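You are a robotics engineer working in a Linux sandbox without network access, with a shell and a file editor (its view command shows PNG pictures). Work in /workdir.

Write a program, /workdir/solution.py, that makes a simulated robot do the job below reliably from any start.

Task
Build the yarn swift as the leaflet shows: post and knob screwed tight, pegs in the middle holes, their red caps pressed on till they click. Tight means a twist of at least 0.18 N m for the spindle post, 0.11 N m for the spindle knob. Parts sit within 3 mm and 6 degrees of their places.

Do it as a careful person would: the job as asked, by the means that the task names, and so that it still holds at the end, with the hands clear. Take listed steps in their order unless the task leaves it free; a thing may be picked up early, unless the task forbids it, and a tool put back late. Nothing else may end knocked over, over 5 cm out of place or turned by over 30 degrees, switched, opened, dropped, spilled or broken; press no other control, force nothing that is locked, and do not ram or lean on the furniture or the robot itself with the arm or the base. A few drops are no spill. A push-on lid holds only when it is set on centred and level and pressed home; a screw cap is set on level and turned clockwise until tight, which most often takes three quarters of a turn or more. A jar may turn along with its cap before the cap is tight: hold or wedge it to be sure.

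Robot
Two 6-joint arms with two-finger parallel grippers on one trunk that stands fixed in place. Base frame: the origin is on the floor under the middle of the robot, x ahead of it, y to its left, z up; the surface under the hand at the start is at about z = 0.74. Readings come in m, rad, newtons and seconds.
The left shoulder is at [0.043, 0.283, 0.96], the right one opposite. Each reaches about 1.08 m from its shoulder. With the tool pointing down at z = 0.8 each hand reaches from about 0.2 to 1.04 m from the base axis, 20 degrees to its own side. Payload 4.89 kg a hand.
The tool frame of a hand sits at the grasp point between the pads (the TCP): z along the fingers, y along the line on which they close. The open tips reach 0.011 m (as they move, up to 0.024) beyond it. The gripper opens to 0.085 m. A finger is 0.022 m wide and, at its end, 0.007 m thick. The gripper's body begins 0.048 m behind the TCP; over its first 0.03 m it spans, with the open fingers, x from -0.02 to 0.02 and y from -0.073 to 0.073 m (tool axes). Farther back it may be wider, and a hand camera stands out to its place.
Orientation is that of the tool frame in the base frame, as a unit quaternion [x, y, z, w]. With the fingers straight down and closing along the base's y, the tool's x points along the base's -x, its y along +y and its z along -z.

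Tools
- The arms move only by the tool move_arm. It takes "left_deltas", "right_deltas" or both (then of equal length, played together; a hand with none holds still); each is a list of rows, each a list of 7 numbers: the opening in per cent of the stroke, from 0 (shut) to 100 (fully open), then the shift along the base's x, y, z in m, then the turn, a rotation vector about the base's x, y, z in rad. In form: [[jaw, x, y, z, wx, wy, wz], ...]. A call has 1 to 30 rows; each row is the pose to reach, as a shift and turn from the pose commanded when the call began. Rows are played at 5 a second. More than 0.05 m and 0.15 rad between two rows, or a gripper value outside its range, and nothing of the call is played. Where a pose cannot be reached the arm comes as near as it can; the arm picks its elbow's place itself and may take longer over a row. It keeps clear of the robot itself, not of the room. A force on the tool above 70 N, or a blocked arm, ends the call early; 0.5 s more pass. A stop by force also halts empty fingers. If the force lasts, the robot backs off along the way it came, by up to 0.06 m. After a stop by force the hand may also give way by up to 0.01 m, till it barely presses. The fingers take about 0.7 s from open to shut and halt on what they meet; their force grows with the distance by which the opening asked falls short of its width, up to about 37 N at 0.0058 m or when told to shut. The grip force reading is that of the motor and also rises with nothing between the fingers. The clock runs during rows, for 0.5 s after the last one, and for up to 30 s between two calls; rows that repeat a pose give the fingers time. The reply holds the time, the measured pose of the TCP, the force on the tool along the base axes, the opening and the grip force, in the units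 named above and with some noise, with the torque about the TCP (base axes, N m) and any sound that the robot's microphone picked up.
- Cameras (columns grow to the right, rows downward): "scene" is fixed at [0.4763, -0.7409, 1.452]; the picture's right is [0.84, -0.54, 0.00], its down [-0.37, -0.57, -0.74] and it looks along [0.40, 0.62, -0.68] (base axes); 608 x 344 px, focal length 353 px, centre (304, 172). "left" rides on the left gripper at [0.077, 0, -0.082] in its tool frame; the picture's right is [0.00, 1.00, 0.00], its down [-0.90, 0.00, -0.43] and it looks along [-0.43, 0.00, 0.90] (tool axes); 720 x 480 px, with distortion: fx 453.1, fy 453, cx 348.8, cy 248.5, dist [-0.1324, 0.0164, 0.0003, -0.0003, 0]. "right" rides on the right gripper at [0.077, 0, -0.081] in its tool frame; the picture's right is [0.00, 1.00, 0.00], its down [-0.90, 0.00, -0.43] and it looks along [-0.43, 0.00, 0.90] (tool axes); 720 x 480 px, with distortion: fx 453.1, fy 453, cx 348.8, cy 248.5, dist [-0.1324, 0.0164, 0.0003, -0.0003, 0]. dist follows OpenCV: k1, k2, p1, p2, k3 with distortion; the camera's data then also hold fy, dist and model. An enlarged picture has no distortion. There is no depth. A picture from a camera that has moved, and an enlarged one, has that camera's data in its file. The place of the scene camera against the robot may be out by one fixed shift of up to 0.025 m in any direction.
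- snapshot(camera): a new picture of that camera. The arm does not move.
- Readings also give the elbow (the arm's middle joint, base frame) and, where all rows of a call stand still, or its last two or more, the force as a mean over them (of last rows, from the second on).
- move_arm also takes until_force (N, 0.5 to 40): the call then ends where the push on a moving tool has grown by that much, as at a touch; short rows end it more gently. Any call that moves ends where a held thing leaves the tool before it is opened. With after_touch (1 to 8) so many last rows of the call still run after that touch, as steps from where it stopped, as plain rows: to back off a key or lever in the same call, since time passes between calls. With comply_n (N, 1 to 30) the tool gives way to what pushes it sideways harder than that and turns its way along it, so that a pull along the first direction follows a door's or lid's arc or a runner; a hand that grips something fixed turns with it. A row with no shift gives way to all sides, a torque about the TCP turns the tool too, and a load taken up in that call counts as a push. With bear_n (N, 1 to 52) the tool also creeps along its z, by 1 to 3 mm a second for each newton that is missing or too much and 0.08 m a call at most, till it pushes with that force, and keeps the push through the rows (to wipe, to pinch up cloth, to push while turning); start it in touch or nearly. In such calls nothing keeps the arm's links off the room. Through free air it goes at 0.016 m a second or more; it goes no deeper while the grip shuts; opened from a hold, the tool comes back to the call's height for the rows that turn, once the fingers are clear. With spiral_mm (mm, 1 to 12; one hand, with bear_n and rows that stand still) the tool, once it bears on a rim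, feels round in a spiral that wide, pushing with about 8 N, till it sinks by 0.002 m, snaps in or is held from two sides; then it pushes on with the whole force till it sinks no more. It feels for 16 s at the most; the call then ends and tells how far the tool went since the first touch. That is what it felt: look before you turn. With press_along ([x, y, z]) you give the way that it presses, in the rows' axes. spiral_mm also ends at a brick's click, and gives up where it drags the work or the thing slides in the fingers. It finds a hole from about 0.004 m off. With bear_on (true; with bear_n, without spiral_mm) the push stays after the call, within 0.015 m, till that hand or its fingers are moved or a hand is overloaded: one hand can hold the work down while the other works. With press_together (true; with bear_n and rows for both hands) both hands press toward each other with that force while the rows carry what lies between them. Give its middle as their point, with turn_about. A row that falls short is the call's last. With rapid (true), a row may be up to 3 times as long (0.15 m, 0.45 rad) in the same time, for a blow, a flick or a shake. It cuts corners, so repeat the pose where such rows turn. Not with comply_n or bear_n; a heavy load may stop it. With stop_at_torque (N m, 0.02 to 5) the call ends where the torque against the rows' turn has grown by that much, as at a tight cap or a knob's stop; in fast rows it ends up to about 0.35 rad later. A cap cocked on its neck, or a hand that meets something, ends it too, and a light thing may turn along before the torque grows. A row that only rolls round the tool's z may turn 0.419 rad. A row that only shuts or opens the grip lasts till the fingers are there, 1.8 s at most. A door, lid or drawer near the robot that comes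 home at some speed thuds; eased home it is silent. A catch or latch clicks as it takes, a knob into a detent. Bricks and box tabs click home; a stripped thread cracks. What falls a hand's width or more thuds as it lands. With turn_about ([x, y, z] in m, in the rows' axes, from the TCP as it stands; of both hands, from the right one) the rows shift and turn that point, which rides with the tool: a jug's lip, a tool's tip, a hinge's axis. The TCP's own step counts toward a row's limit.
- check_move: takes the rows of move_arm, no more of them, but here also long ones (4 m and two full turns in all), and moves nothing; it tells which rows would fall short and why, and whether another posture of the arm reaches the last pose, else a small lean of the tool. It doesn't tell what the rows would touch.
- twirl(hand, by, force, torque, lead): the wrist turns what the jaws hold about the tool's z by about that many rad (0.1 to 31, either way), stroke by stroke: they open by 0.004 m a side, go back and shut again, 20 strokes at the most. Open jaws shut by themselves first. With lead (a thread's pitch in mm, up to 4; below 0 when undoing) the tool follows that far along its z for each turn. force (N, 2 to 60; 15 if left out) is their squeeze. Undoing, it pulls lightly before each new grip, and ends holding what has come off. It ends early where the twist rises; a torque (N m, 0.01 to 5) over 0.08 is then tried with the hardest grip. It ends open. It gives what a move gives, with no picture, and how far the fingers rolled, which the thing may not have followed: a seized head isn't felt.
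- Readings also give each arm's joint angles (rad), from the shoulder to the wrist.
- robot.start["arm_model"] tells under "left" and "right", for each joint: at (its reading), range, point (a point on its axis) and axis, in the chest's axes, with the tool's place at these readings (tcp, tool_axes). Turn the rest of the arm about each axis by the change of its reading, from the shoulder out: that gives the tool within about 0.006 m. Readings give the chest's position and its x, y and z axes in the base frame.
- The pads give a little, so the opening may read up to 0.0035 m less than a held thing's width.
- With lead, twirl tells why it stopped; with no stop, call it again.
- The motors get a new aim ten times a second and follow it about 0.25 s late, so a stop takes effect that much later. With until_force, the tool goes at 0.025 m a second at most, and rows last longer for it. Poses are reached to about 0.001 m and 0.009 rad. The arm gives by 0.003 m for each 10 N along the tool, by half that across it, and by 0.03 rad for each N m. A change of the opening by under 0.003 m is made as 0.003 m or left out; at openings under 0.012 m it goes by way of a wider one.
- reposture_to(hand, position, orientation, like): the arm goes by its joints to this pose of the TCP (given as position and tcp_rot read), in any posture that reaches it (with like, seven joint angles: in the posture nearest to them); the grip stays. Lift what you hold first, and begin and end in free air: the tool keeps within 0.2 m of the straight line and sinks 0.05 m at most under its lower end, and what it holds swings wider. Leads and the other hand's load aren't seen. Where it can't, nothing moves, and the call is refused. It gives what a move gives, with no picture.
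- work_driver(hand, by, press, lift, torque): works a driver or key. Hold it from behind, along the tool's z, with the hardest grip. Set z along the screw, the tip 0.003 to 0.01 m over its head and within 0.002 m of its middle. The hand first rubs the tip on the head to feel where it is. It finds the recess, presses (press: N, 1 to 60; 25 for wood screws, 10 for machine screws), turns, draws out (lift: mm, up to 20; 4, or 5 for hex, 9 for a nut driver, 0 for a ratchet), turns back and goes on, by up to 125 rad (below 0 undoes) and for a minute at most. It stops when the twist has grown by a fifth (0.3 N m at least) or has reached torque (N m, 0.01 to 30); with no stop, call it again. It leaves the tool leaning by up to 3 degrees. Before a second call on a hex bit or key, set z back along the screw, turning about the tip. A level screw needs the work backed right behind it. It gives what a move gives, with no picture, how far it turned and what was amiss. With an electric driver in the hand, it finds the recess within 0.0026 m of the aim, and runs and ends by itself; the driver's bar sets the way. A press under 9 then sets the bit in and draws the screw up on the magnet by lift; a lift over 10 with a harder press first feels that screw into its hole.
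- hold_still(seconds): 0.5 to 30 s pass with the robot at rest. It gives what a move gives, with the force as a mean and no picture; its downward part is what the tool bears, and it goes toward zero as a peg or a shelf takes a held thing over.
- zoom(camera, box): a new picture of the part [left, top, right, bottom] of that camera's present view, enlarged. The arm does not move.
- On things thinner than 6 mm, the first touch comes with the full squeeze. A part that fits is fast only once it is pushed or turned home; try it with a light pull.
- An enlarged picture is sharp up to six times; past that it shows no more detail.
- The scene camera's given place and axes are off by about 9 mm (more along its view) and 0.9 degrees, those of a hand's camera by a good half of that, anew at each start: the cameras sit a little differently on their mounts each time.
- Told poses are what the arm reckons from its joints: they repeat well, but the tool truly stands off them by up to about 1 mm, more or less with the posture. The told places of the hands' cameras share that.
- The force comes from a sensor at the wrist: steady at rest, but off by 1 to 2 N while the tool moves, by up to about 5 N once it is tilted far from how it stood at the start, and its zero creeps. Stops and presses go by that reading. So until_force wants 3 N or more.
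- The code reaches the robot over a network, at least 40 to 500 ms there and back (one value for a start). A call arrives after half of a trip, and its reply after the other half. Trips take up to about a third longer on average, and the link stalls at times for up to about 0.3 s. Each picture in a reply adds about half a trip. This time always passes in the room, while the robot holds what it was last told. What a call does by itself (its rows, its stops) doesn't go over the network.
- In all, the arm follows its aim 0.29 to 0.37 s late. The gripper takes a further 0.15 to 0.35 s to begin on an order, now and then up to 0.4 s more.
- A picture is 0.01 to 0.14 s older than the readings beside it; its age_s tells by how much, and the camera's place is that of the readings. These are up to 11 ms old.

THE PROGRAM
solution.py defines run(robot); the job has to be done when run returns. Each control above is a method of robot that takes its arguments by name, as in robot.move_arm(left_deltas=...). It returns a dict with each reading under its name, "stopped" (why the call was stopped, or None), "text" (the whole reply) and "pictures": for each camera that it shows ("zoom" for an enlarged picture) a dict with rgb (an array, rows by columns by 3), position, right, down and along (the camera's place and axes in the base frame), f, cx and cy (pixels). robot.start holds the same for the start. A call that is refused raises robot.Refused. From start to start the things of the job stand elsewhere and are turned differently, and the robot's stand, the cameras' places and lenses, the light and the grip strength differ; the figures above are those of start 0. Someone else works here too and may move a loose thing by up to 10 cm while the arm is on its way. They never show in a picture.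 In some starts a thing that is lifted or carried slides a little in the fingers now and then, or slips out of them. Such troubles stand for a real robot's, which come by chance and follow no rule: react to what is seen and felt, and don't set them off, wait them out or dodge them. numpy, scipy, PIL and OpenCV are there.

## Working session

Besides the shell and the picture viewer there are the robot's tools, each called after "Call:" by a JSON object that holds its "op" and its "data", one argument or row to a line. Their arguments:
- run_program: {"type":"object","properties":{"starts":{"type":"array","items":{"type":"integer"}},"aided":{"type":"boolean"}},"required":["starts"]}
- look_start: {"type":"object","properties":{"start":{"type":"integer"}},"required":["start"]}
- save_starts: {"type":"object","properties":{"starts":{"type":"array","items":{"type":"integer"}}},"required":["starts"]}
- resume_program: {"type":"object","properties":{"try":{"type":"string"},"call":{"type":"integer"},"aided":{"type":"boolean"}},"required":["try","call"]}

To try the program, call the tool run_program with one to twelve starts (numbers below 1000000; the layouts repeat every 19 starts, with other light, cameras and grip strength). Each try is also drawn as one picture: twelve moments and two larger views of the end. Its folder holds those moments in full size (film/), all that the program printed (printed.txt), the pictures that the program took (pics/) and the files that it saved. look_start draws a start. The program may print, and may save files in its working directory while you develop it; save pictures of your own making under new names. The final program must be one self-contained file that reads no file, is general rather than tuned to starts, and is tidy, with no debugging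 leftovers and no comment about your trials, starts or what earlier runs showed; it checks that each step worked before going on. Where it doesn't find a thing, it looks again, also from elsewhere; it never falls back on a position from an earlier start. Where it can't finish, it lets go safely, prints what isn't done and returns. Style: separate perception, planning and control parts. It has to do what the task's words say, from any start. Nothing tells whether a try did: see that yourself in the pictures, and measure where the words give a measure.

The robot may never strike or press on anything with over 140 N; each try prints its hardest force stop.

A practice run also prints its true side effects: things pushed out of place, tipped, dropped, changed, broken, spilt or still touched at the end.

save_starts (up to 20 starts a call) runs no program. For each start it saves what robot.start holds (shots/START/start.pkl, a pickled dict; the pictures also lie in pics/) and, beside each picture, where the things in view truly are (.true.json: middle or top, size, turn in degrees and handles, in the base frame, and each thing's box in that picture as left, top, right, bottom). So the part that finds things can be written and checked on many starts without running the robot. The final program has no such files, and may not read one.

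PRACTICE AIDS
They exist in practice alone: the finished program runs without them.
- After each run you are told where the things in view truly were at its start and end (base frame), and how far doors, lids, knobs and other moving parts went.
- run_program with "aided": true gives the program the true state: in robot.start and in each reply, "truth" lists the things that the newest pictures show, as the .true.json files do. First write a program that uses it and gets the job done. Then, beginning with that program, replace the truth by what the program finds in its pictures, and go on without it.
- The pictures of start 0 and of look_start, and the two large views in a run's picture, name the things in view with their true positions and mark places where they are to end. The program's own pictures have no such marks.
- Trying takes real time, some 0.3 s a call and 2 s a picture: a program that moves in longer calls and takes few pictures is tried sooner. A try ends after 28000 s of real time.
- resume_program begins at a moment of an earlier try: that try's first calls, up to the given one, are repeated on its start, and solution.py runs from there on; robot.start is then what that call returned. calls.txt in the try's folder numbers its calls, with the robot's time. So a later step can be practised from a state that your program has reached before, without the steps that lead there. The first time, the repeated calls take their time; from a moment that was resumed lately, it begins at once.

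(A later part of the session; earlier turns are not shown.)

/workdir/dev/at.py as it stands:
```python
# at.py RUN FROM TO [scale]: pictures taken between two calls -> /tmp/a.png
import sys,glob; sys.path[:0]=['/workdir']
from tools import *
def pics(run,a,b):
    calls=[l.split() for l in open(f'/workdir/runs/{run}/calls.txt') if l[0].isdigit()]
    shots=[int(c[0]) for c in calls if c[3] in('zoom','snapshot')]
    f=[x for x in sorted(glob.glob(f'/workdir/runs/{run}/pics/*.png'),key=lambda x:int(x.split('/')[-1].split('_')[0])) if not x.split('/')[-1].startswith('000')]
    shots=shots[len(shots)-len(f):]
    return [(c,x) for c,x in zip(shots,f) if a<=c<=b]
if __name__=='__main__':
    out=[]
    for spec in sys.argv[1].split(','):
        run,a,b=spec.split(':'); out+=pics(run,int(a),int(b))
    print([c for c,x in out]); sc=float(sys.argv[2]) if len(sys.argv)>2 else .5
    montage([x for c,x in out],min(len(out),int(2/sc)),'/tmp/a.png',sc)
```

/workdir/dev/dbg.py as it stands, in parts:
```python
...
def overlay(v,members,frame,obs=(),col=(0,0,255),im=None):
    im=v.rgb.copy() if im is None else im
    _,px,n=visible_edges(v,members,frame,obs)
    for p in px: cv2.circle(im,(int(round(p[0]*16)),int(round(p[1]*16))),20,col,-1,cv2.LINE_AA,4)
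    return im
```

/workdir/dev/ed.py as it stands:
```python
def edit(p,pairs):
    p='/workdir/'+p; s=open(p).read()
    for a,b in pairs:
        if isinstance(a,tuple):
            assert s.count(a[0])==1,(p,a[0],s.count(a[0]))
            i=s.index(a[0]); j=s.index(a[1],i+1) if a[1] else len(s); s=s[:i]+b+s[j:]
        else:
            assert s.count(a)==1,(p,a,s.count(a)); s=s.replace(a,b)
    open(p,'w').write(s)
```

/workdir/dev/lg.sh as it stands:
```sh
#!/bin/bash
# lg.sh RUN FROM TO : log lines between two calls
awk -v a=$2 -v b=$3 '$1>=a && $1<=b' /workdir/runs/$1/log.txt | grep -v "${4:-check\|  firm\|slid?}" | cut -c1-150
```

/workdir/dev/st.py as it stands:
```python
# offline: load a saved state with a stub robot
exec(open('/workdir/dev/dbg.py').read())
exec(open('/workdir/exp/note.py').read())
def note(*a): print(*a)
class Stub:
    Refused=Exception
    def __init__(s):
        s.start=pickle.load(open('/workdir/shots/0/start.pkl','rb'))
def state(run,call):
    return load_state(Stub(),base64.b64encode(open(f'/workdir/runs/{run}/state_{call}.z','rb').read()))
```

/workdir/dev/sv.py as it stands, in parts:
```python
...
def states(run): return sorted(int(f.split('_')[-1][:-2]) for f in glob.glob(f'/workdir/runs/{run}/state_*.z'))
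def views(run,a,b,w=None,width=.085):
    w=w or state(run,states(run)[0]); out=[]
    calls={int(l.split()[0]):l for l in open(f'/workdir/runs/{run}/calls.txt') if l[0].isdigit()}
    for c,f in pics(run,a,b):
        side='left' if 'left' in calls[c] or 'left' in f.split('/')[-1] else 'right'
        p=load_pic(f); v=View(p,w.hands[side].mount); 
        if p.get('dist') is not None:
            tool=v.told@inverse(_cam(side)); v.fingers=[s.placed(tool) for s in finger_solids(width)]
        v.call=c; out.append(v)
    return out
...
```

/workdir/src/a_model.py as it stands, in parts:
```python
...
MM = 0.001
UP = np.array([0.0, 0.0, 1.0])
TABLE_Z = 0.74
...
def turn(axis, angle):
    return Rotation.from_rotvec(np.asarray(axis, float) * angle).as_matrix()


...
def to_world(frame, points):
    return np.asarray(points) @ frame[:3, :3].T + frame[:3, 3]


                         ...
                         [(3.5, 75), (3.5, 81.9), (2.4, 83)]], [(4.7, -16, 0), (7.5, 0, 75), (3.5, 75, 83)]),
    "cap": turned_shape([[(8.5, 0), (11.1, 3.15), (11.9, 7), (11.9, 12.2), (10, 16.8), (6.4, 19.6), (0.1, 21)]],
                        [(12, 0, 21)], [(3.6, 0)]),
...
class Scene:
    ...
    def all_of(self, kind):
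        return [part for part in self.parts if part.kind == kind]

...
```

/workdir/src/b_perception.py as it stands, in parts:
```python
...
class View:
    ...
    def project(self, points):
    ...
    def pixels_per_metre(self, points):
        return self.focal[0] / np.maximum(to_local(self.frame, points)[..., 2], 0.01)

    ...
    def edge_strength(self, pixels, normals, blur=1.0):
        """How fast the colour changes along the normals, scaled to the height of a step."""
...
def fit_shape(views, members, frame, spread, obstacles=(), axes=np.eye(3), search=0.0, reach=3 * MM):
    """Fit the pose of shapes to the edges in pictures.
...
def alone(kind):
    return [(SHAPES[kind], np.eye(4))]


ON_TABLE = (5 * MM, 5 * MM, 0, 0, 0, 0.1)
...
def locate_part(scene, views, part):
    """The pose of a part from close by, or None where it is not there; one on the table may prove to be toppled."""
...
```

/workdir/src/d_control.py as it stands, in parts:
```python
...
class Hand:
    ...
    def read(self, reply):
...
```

```bash
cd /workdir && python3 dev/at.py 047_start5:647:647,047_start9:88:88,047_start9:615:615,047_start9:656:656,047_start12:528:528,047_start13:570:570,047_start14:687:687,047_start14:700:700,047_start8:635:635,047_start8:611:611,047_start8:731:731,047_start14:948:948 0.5
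```

```text
[647, 88, 615, 656, 528, 570, 687, 700, 635, 611, 731, 948]
```

View /tmp/a.png

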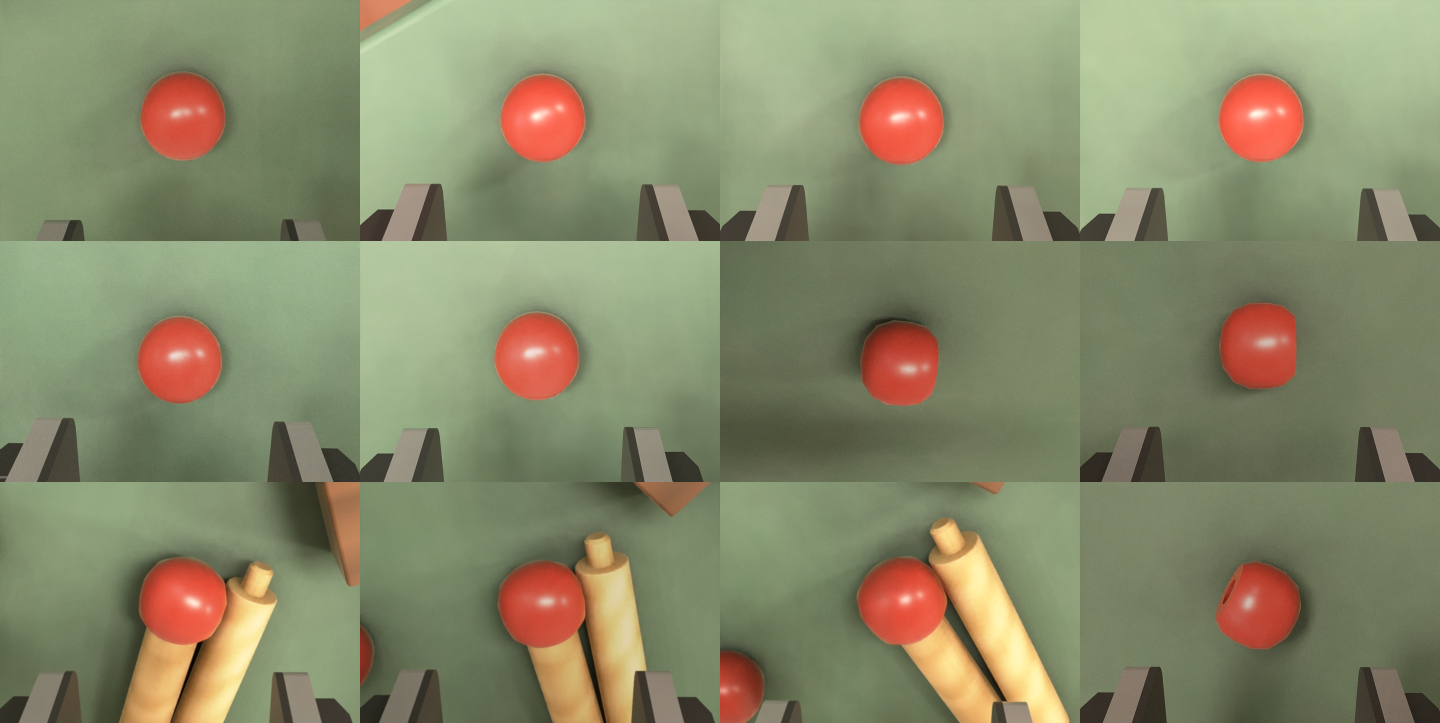

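```bash
cd /workdir && cat > dev/capfit.py <<'E'
exec(open('/workdir/dev/sv.py').read())
import re
def case(run,c1):
    L=open(f'/workdir/runs/{run}/log.txt').read().split('\n')
    l=[x for x in L if ' PICK cap' in x and int(x.split()[0])<=c1][-1]; c0=int(l.split()[0])
    w=state(run,max(s for s in states(run) if s<=c0)); xyz=np.array(re.search(r'\[(.*?)\]',l).group(1).split(),float)
    part=min([p for p in w.scene.all_of('cap') if p.frame is not None],key=lambda p:np.linalg.norm(p.frame[:3,3]-xyz))
    return w,part,views(run,c0+1,c1,w,.04)
if __name__=='__main__':
    ims=[]
    for run,c in [('047_start5',647),('047_start9',88),('047_start12',528),('047_start13',570),('047_start14',700),('047_start14',687)]:
        w,part,vs=case(run,c); v=vs[-1]
        fit=fit_shape(vs,alone('cap'),part.frame,ON_TABLE,(),search=6*MM,reach=2*MM); print(run,c,len(vs),part.frame[:3,3],fit.support,fit.count, v.pixels_per_metre(part.frame[:3,3])/1000)
        im=overlay(v,alone('cap'),fit.frame); p=v.project(fit.frame[:3,3]+[0,0,.01]).astype(int); ims.append(cv2.resize(im[p[1]-120:p[1]+120,p[0]-120:p[0]+120],None,fx=2,fy=2))
    cv2.imwrite('/tmp/a.png',np.vstack([np.hstack(ims[:3]),np.hstack(ims[3:])])[...,::-1])
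E
python3 dev/capfit.py
```

```text
047_start5 647 1 [0.92 0.07 0.74] 0.8604651162790697 86 6.593651707975162
047_start9 88 1 [ 0.63 -0.02  0.74] 0.43529411764705883 85 6.360023293970507
047_start12 528 1 [0.69 0.12 0.74] 0.23863636363636365 88 6.160973988407798
047_start13 570 1 [0.75 0.12 0.74] 0.41379310344827586 87 7.084591433666
047_start14 700 1 [ 0.9  -0.45  0.74] 0.6162790697674418 86 6.763555425495547
047_start14 687 1 [ 1.06 -0.3   0.74] 0.7604166666666666 96 6.742299436173193
```

View /tmp/a.png

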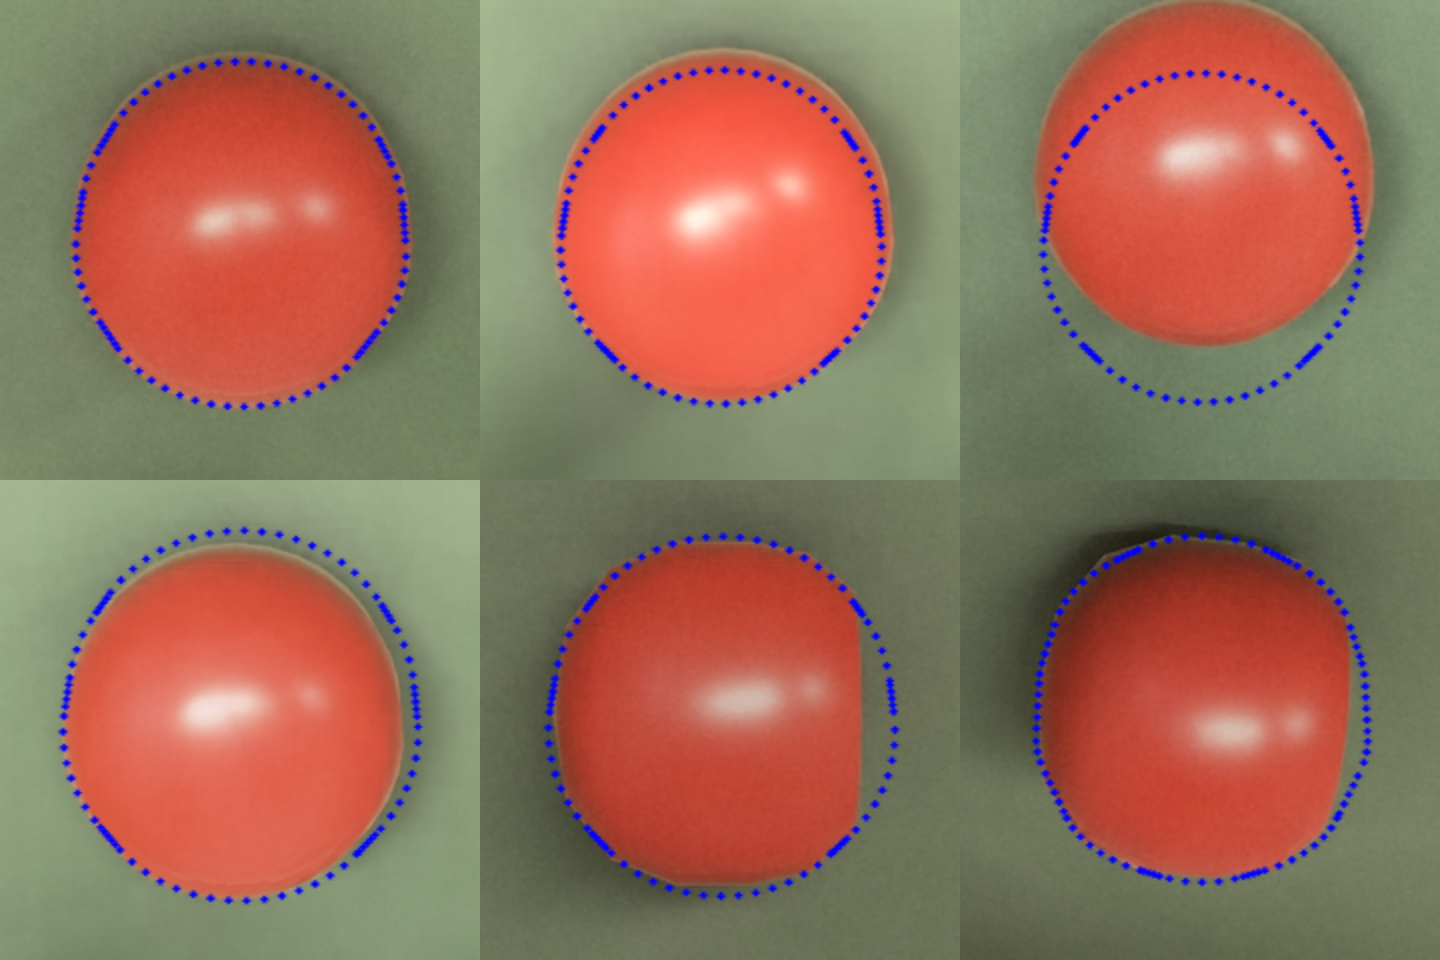

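```bash
cd /workdir && for s in 5:647 9:88 12:528 13:570; do r=047_start${s%:*}; c=${s#*:}; ./dev/lg.sh $r $((c-5)) $((c+8)); grep "^$c " runs/$r/calls.txt | cut -c1-200; done; python3 dev/at.py 047_start12:528:528; ls runs/047_start12/pics | sed -n 1,12p; python3 - <<'E'
import sys; sys.path[:0]=['/workdir','/workdir/dev']
from at import pics
print(pics('047_start12',520,540))
E
sed -n 520,535p runs/047_start12/calls.txt | cut -c1-150
```

```text
643 STATE 1208
643 PICK cap seat left 0.3 0.839 [0.92 0.07 0.74] [-0.24  1.24  0.61  0.15 -0.    0.02]
647 inspect cap [-0.08 -0.24  0.  ] 1.0 81
649  down None [ 0.72 -0.66  0.41]
650  closed 23.1 [-0.3  0.1  0.2]
652 in hand cap [-0.38 -0.05  0.   -0.   -0.    0.14] 0.86 50
654 in hand cap [ 0.25 -0.18  0.    0.   -0.    0.03] 0.939 49
655 swift False [-0.94  1.1   0.  ] -0.001 0.648 230
655 swift True [0.21 0.22 0.  ] 0.006 0.802 640
647 1218.4 s zoom
83 STATE 187
83 PICK cap by left 0.0 0.483 [ 0.63 -0.02  0.74] [-0.47  0.8   1.46  0.    0.    0.06]
88 inspect cap [-0.03  0.09  0.  ] 1.0 83
90  down None [ 0.1  -0.11 -0.31]
91  closed 22.7 [0.1 0.9 0.7]
93 in hand cap [-0.18  0.68 -0.   -0.   -0.    0.  ] 0.844 45
95 in hand cap [ 0.02  0.05  0.    0.   -0.    0.  ] 0.711 45
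88 200.7 s zoom
524 inspect peg [ 0.35 -0.32  0.  ] 0.944 249
524 STATE 1102
524 PICK cap seat left 0.0 0.354 [0.69 0.12 0.74] [-0.25  0.76  1.54  0.    0.    0.01]
528 inspect cap [ 0.2  -0.28  0.  ] 0.938 80
530  down None [-0.27  0.12 -0.01]
531  closed 23.2 [-0.3  0.3  0.3]
533 in hand cap [ 0.15 -0.9   0.   -0.   -0.   -0.  ] 0.875 40
535 in hand cap [-0.3   0.59 -0.    0.   -0.    0.  ] 0.95 40
536 swift False [0.25 0.47 0.  ] 0.003 0.761 226
536 swift True [-1.32 -0.24  0.  ] -0.014 0.567 601
528 1131.1 s zoom
565   HEARD snap
565  press 939.7 13.0
567 STATE 1270
567 PICK cap seat left 0.0 0.365 [0.75 0.12 0.74] [-0.23  0.86  1.33  0.    0.    0.03]
570 inspect cap [-0.63 -0.9   0.  ] 0.963 81
572  down None [-0.35 -0.24 -0.41]
573  closed 22.8 [ 0.8  0.3 -0.4]
575 in hand cap [-0.1  -0.45 -0.    0.    0.    0.  ] 0.804 46
577 in hand cap [-0.04 -0.19  0.    0.    0.    0.  ] 0.867 45
578 swift False [-1.11 -0.82  0.  ] -0.005 0.684 152
578 swift True [ 0.75 -0.22  0.  ] -0.001 0.738 663
570 1287.4 s zoom
[528]
000_left.json
000_left.png
000_right.json
000_right.png
000_scene.json
000_scene.png
004_left.json
004_left.png
006_left.json
006_left.png
009_left.json
009_left.png
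[(523, '/workdir/runs/047_start12/pics/576_zoom.png'), (524, '/workdir/runs/047_start12/pics/577_zoom.png'), (528, '/workdir/runs/047_start12/pics/581_zoom.png'), (533, '/workdir/runs/047_start12/pics/586_zoom.png'), (535, '/workdir/runs/047_start12/pics/588_zoom.png'), (536, '/workdir/runs/047_start12/pics/589_left.png'), (537, '/workdir/runs/047_start12/pics/590_zoom.png')]
520 1098.9 s hold_still
521 1100.5 s move_arm
522 1102.5 s move_arm
523 1102.6 s zoom
524 1102.7 s zoom
525 1124.5 s move_arm
526 1126.2 s move_arm
527 1130.9 s move_arm
528 1131.1 s zoom
529 1132.5 s move_arm
530 1135.7 s move_arm
531 1138.0 s move_arm
532 1140.0 s move_arm
533 1140.0 s zoom
534 1144.6 s move_arm
535 1144.7 s zoom
```

```bash
cd /workdir && cat runs/047_start12/pics/581_zoom.json; echo; python3 - <<'E'
s=open('/workdir/dev/sv.py').read()
s=s.replace("""        side='left' if 'left' in calls[c] or 'left' in f.split('/')[-1] else 'right'
""","""        name=f.split('/')[-1]; side='left' if 'left' in name else 'right' if 'right' in name else zoom_side(run,c)
""").replace("def views(","""def zoom_side(run,c):
    l=[x for x in open(f'/workdir/runs/{run}/log.txt') if ' PICK ' in x and int(x.split()[0])<=c]
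    return 'left' if l and ' left ' in l[-1] else 'right'
def views(""")
open('/workdir/dev/sv.py','w').write(s)
E
time python3 dev/insp.py cap 047_start5 047_start9 047_start12 047_start13 047_start14 047_start8 047_start6 047_start10 047_start11 047_start17 047_start18 | cut -c1-150
```

```text
{"position": [0.6157, 0.1386, 0.9014], "right": [0.2563, 0.9666, 0.0013], "down": [0.8738, -0.2323, 0.4272], "along": [0.4132, -0.1084, -0.9041], "f": 1121.1, "cx": 373.6, "cy": 260.3, "age_s": 0.035}
047_start5 532 inspect cap [0.09 0.34 0.  ] 0.81 85 |   or [0. 0. 1.] 0.83 86 0.5s
047_start5 567 inspect cap [ 0.15 -0.25  0.  ] 0.81 88 |   or [0. 0. 1.] 0.81 88 0.5s
047_start5 605 inspect cap [-0.12 -0.18  0.  ] 0.93 86 0.1s
047_start5 647 inspect cap [-0.26 -0.18  0.  ] 0.86 86 |   or [0. 0. 1.] 0.86 86 0.5s
047_start9 72 inspect cap [-0.83  0.21  0.  ] 0.77 86 |   or [0. 0. 1.] 0.77 86 0.5s
047_start9 88 inspect cap [-0.14  0.15  0.  ] 0.87 85 |   or [0. 0. 1.] 0.87 85 0.5s
047_start9 271 inspect cap [-1.92  0.41  0.  ] 0.94 86 0.1s
047_start9 285 inspect cap [-1.43  0.76  0.  ] 0.84 86 |   or [0. 0. 1.] 0.84 86 0.5s
047_start9 615 inspect cap [0.98 0.03 0.  ] 0.87 85 |   or [0. 0. 1.] 0.86 86 0.5s
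047_start9 656 inspect cap [-0.49  0.14  0.  ] 0.87 87 |   or [0. 0. 1.] 0.87 85 0.5s
047_start9 698 inspect cap [ 0.28 -0.1   0.  ] 0.88 85 |   or [0. 0. 1.] 0.9 86 0.5s
047_start9 734 inspect cap [-0.18 -0.34  0.  ] 0.89 85 |   or [0. 0. 1.] 0.92 86 0.5s
047_start12 244 inspect cap [0.57 0.15 0.  ] 0.8 85 |   or [0. 0. 1.] 0.8 85 0.5s
047_start12 528 inspect cap [ 0.13 -0.27  0.  ] 0.87 85 |   or [0. 0. 1.] 0.87 87 0.5s
047_start12 583 inspect cap [ 0.66 -0.04  0.  ] 0.9 87 |   or [0. 0. 1.] 0.9 87 0.5s
047_start12 626 inspect cap [0.54 0.45 0.  ] 0.92 84 0.1s
047_start12 662 inspect cap [0.09 0.05 0.  ] 0.99 85 0.1s
047_start13 72 inspect cap [ 0.5 -3.5  0. ] 0.0 86 |   or [-1.  0.  0.] 0.0 82 NONE 0.3s
047_start13 94 inspect cap [0.42 0.39 0.  ] 0.78 86 |   or [0. 0. 1.] 0.78 86 0.5s
047_start13 276 inspect cap [-0.31  0.58  0.  ] 0.93 95 0.1s
047_start13 536 inspect cap [0.11 0.47 0.  ] 0.85 86 |   or [0. 0. 1.] 0.85 85 0.5s
047_start13 570 inspect cap [-0.79 -0.83  0.  ] 0.81 86 |   or [0. 0. 1.] 0.82 87 0.5s
047_start13 607 inspect cap [-0.23  0.26  0.  ] 0.87 62 |   or [0. 0. 1.] 0.87 62 0.5s
047_start13 641 inspect cap [-0.44  0.17  0.  ] 0.92 86 0.1s
047_start14 73 inspect cap [0.13 0.53 0.  ] 0.84 85 |   or [0. 0. 1.] 0.84 85 0.5s
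047_start14 521 inspect cap [-0.21 -0.2   0.  ] 0.77 87 |   or [0. 0. 1.] 0.79 86 0.5s
047_start14 553 inspect cap [-0.03  0.43  0.  ] 0.83 87 |   or [0. 0. 1.] 0.83 87 0.5s
047_start14 598 inspect cap [0.67 0.34 0.  ] 0.95 86 0.1s
047_start14 658 inspect cap [-0.06  0.49  0.  ] 0.95 84 0.1s
047_start14 687 inspect cap [1.94 0.4  0.  ] 0.76 96 |   or [0. 0. 1.] 0.76 96 0.5s
047_start14 700 inspect cap [-3.27  1.54  0.  ] 0.62 86 |   or [-1.  0.  0.] 0.86 86 SWITCH 0.5s
047_start14 726 inspect cap [0.21 2.22 0.  ] 0.66 87 |   or [-1.  0.  0.] 0.84 83 SWITCH 0.5s
047_start14 768 inspect cap [-1.5   0.52  0.  ] 0.51 86 |   or [-1.  0.  0.] 0.69 84 SWITCH 0.5s
047_start14 811 inspect cap [1.31 0.2  0.  ] 0.78 86 |   or [-1.  0.  0.] 0.91 111 SWITCH 0.5s
047_start14 896 inspect cap [ 0.74 -0.14  0.  ] 0.76 86 |   or [-1. -0.  0.] 0.9 109 SWITCH 0.5s
047_start14 922 inspect cap [0.49 1.73 0.  ] 0.74 85 |   or [-1. -0.  0.] 0.88 108 SWITCH 0.5s
047_start14 948 inspect cap [-0.6  -1.86  0.  ] 0.66 86 |   or [-1. -0.  0.] 0.96 105 SWITCH 0.5s
047_start8 508 inspect cap [-0.77  0.42  0.  ] 0.74 86 |   or [0. 0. 1.] 0.74 86 0.5s
047_start8 611 inspect cap [ 1.42 -0.07  0.  ] 0.77 87 |   or [-1. -0.  0.] 0.89 90 SWITCH 0.5s
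047_start8 635 inspect cap [-0.4   0.08  0.  ] 0.81 86 |   or [-1. -0.  0.] 0.84 88 0.5s
047_start8 659 inspect cap [0.32 1.47 0.  ] 0.6 86 |   or [-1. -0.  0.] 0.94 90 SWITCH 0.5s
047_start8 683 inspect cap [-0.5 -0.   0. ] 0.68 87 |   or [-1. -0.  0.] 0.93 87 SWITCH 0.5s
047_start8 707 inspect cap [ 0.06 -0.34  0.  ] 0.72 83 |   or [-1.  0.  0.] 0.86 86 SWITCH 0.5s
047_start8 731 inspect cap [ 0.79 -0.06  0.  ] 0.8 86 |   or [-1. -0.  0.] 0.9 88 SWITCH 0.5s
047_start6 606 inspect cap [0.5  0.84 0.  ] 0.85 87 |   or [0. 0. 1.] 0.86 87 0.5s
047_start6 640 inspect cap [0.23 0.91 0.  ] 0.82 85 |   or [0. 0. 1.] 0.82 85 0.5s
047_start6 679 inspect cap [0.65 1.12 0.  ] 0.91 86 0.1s
047_start6 741 inspect cap [0.64 1.13 0.  ] 0.89 85 |   or [0. 0. 1.] 0.89 85 0.5s
047_start6 767 inspect cap [-0.22 -0.42  0.  ] 0.87 85 |   or [0. 0. 1.] 0.88 84 0.5s
047_start10 260 inspect cap [-1.19 -0.03  0.  ] 0.66 85 |   or [0. 0. 1.] 0.67 85 0.5s
047_start10 554 inspect cap [0.08 0.27 0.  ] 0.87 86 |   or [0. 0. 1.] 0.87 87 0.5s
047_start10 590 inspect cap [-0.41 -0.64  0.  ] 0.87 87 |   or [0. 0. 1.] 0.87 87 0.6s
047_start10 630 inspect cap [-0.92  0.01  0.  ] 0.93 85 0.1s
047_start10 665 inspect cap [1.37 0.09 0.  ] 0.78 85 |   or [0. 0. 1.] 0.78 85 0.6s
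047_start11 508 inspect cap [-0.13  0.32  0.  ] 0.8 86 |   or [0. 0. 1.] 0.8 86 0.6s
047_start11 544 inspect cap [0.34 0.61 0.  ] 0.76 86 |   or [0. 0. 1.] 0.76 86 0.5s
047_start11 580 inspect cap [-0.26  0.34  0.  ] 0.77 86 |   or [0. 0. 1.] 0.77 86 0.6s
047_start11 625 inspect cap [-0.58  0.54  0.  ] 0.94 64 0.1s
047_start17 305 inspect cap [0.24 0.6  0.  ] 0.93 86 0.1s
047_start17 593 inspect cap [ 0.04 -0.    0.  ] 0.84 86 |   or [0. 0. 1.] 0.84 86 0.6s
047_start17 627 inspect cap [0.14 0.26 0.  ] 0.92 85 0.1s
047_start17 666 inspect cap [0.25 0.35 0.  ] 0.91 85 0.1s
047_start17 705 inspect cap [0.45 0.66 0.  ] 0.87 86 |   or [0. 0. 1.] 0.87 86 0.6s
047_start18 73 inspect cap [0.81 0.3  0.  ] 0.81 86 |   or [0. 0. 1.] 0.81 86 0.5s
047_start18 89 inspect cap [-4.5  1.   0. ] 0.0 86 |   or [-1.  0.  0.] 0.0 78 NONE 0.4s
047_start18 113 inspect cap [ 1.35 -0.6   0.  ] 0.85 86 |   or [0. 0. 1.] 0.85 86 0.5s
047_start18 684 inspect cap [-0.32 -0.28  0.  ] 0.87 85 |   or [0. 0. 1.] 0.86 88 0.5s
047_start18 719 inspect cap [ 0.1  -0.38  0.  ] 0.86 87 |   or [0. 0. 1.] 0.87 86 0.5s
047_start18 761 inspect cap [0.27 0.52 0.  ] 0.95 86 0.1s
047_start18 802 inspect cap [0.63 0.58 0.  ] 0.95 84 0.1s
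real	0m16.618s
user	0m29.518s
sys	0m0.731s
```

```bash
cd /workdir && grep -n '"cap": turned' -A2 src_v4/a_model.py; cat > dev/capopt.py <<'E'
exec(open('/workdir/dev/capfit.py').read().split("if __name__")[0])
note=lambda *a:None
UPR=[(5,532),(5,567),(5,605),(9,72),(9,271),(9,615),(12,244),(12,662),(13,94),(13,276),(14,521),(14,598),(6,606),(6,679),(10,260),(10,630),(11,544),(17,305),(18,73),(18,761)]
LIE=[(14,700),(14,726),(14,811),(14,896),(14,922),(14,948),(14,768)]
data=[]
for s,c in UPR+LIE:
    w,part,vs=case(f'047_start{s}',c); v=vs[-1]; f=locate_part(w.scene,vs,part); mid=to_world(f,(0,0,.0105)); p=v.project(mid); sc=v.pixels_per_metre(mid)
    an=np.arange(120)*np.pi/60; n=np.column_stack([np.cos(an),np.sin(an)]); rr=np.arange(7.5,14.5,.05)*MM*sc
    st=v.edge_strength(p+n[:,None]*rr[:,None],n,1.0); pts=p+n*rr[st.argmax(1)][:,None]
    r=rr[st.argmax(1)]; med=np.median([np.roll(r,k) for k in range(-3,4)],0); pts=p+n*med[:,None]
    data.append((v,mid,np.arctan2(f[1,2],f[0,2]),(s,c) in LIE,(pts@n.T).max(0)[::2],n[::2],sc))
A=np.arange(72)*np.pi/36
def prof(q): return np.array([(q[0],0),(q[1],q[2]),(q[3],q[4]),(q[3],q[5]),(q[6],q[7]),(q[8],q[9]),(0.1,q[10])])
q0=np.array([8.5,11.1,3.15,11.9,7,12.2,10,16.8,6.4,19.6,21])
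def res(x,detail=False):
    P=prof(x[:11])*MM; pts=np.concatenate([np.column_stack([r*np.cos(A),r*np.sin(A),0*A+z]) for r,z in P]); out=[]
    for i,(v,mid,yaw,lie,sup,n,sc) in enumerate(data):
        dx,dy,dz,da=x[11+4*i:15+4*i]
        R=turn(UP,yaw+da*.1)@turn((0,1,0),np.pi/2) if lie else np.eye(3)
        W=(pts-(0,0,.0105))@R.T; W[:,2]+=TABLE_Z-W[:,2].min()+dz*MM; W[:,:2]+=mid[:2]+np.array([dx,dy])*MM
        out.append(np.append(((v.project(W)@n.T).max(0)-sup)/sc/MM,[dz*.5,da*.01]))
    if detail: return [round(float(np.std(o[:-2])),2) for o in out]
    return np.concatenate(out+[(x[:11]-q0)*.05])
x=np.concatenate([q0,np.zeros(4*len(data))]); r=least_squares(res,x,loss='soft_l1',f_scale=.15,max_nfev=25)
print(prof(r.x[:11]).round(2).tolist(),res(r.x,True),r.x[13::4])
E
time python3 dev/capopt.py
```

```text
205:    "cap": turned_shape([[(8.9, 0), (11.4, 4), (11.9, 8), (11.8, 12), (10.3, 16), (6.7, 19), (3.3, 20.8), (0.1, 21.5)]],
206-                        [(12, 0, 21.5)]),
207-    "rack": block_shape(*RACK_SIZE),
[[7.98, 0.0], [10.28, 2.29], [11.75, 6.38], [11.75, 11.82], [9.92, 16.53], [5.94, 19.58], [0.1, 20.45]] [0.07, 0.08, 0.06, 0.08, 0.16, 0.05, 0.05, 0.09, 0.07, 0.11, 0.07, 0.09, 0.08, 0.14, 0.06, 0.11, 0.07, 0.11, 0.08, 0.07, 0.09, 0.11, 0.08, 0.09, 0.09, 0.1, 0.19] [-0.06 -0.09  0.01  0.05  0.02  0.3  -0.01  1.37  0.09  0.86 -0.31  0.12  0.   -0.01 -0.98 -0.14 -0.22  0.2   0.22  0.22 -0.35 -0.11  0.11 -0.04  0.21 -0.34 -0.45]
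real	0m17.362s
user	0m18.884s
sys	0m0.472s
```

```bash
cd /workdir && python3 - <<'E'
exec(open('dev/ed.py').read())
edit('src/a_model.py',[("[(8.5, 0), (11.1, 3.15), (11.9, 7), (11.9, 12.2), (10, 16.8), (6.4, 19.6), (0.1, 21)]","[(8, 0), (10.3, 2.3), (11.75, 6.4), (11.75, 11.8), (9.9, 16.5), (5.9, 19.6), (0.1, 20.5)]")])
E
python3 dev/insp.py cap 047_start5 047_start9 047_start12 047_start13 047_start14 047_start8 047_start6 047_start10 047_start11 047_start17 047_start18 | sed 's/inspect cap//' | awk '/ or /' | cut -c1-150; python3 dev/insp.py 'knob|spacer|washer|post|peg|lower|upper' 047_start5 047_start9 047_start12 047_start13 047_start14 047_start8 047_start6 047_start10 047_start11 047_start17 047_start18 047_start7| awk '/ or /' | cut -c1-150
```

```text
047_start13 72  [-1.   5.5  0. ] 0.0 84 |   or [-1.  0.  0.] 0.0 85 NONE 0.4s
047_start14 687  [2.08 0.26 0.  ] 0.78 94 |   or [-1.  0.  0.] 0.97 76 SWITCH 0.5s
047_start14 700  [-3.67  1.81  0.  ] 0.56 85 |   or [-1.  0.  0.] 1.0 76 SWITCH 0.5s
047_start14 726  [0.12 1.79 0.  ] 0.81 84 |   or [-1.  0.  0.] 1.0 82 SWITCH 0.5s
047_start14 768  [-1.28  0.19  0.  ] 0.65 83 |   or [-1.  0.  0.] 0.85 86 SWITCH 0.5s
047_start14 811  [1.59 0.38 0.  ] 0.73 85 |   or [-1.  0.  0.] 1.0 108 SWITCH 0.5s
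047_start14 896  [ 1.  -0.2  0. ] 0.74 85 |   or [-1. -0.  0.] 1.0 107 SWITCH 0.5s
047_start14 922  [0.8  1.59 0.  ] 0.79 85 |   or [-1. -0.  0.] 1.0 107 SWITCH 0.5s
047_start14 948  [-0.43 -1.92  0.  ] 0.7 83 |   or [-1. -0.  0.] 1.0 102 SWITCH 0.5s
047_start8 611  [ 1.33 -0.15  0.  ] 0.74 84 |   or [-1.  0.  0.] 0.88 86 SWITCH 0.5s
047_start8 635  [-0.25  0.25  0.  ] 0.8 84 |   or [-1.  0.  0.] 0.93 89 SWITCH 0.5s
047_start8 659  [0.12 1.34 0.  ] 0.7 84 |   or [-1. -0.  0.] 0.92 90 SWITCH 0.5s
047_start8 683  [-0.45 -0.09  0.  ] 0.59 79 |   or [-1. -0.  0.] 0.94 85 SWITCH 0.5s
047_start8 707  [-0.17 -0.64  0.  ] 0.62 72 |   or [-1. -0.  0.] 0.99 84 SWITCH 0.5s
047_start8 731  [ 0.93 -0.03  0.  ] 0.75 85 |   or [-1. -0.  0.] 0.94 88 SWITCH 0.5s
047_start18 89  [-1.5  5.   0. ] 0.0 85 |   or [-1.  0.  0.] 0.0 77 NONE 0.4s
047_start9 355 inspect lower arm [ 0.33 -0.44  0.  ] 0.59 409 |   or [0. 0. 1.] 0.6 410 0.6s
047_start11 247 inspect lower arm [-0.33 -0.4   0.  ] 0.58 296 |   or [0. 0. 1.] 0.58 296 0.6s
047_start17 55 inspect upper base [-3.9   0.16  0.  ] 0.15 185 |   or [ 0.  0. -1.] 0.28 237 NONE 0.6s
047_start7 122 inspect lower base [-2.76 -3.72  0.  ] 0.14 348 |   or [-0.    0.5  -0.87] 0.78 238 SWITCH 0.7s
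047_start7 146 inspect lower base [-1.44  0.13  0.  ] 0.15 350 |   or [-0.    0.5  -0.87] 0.79 241 SWITCH 0.7s
047_start7 170 inspect lower base [-0.52  1.86  0.  ] 0.1 352 |   or [ 0.  0. -1.] 0.25 146 NONE 0.7s
047_start7 194 inspect lower base [-1.73 -6.03  0.  ] 0.17 364 |   or [ 0.    0.5  -0.87] 0.76 268 SWITCH 0.7s
047_start7 218 inspect lower base [ 0.24 -7.06  0.  ] 0.18 347 |   or [ 0.    0.5  -0.87] 0.85 244 SWITCH 0.7s
047_start7 242 inspect lower base [-1.02 -3.49  0.  ] 0.22 338 |   or [ 0.    0.5  -0.87] 0.87 220 SWITCH 0.6s
047_start7 266 inspect lower base [-2.24 -5.37  0.  ] 0.16 344 |   or [ 0.    0.5  -0.87] 0.74 232 SWITCH 0.7s
```

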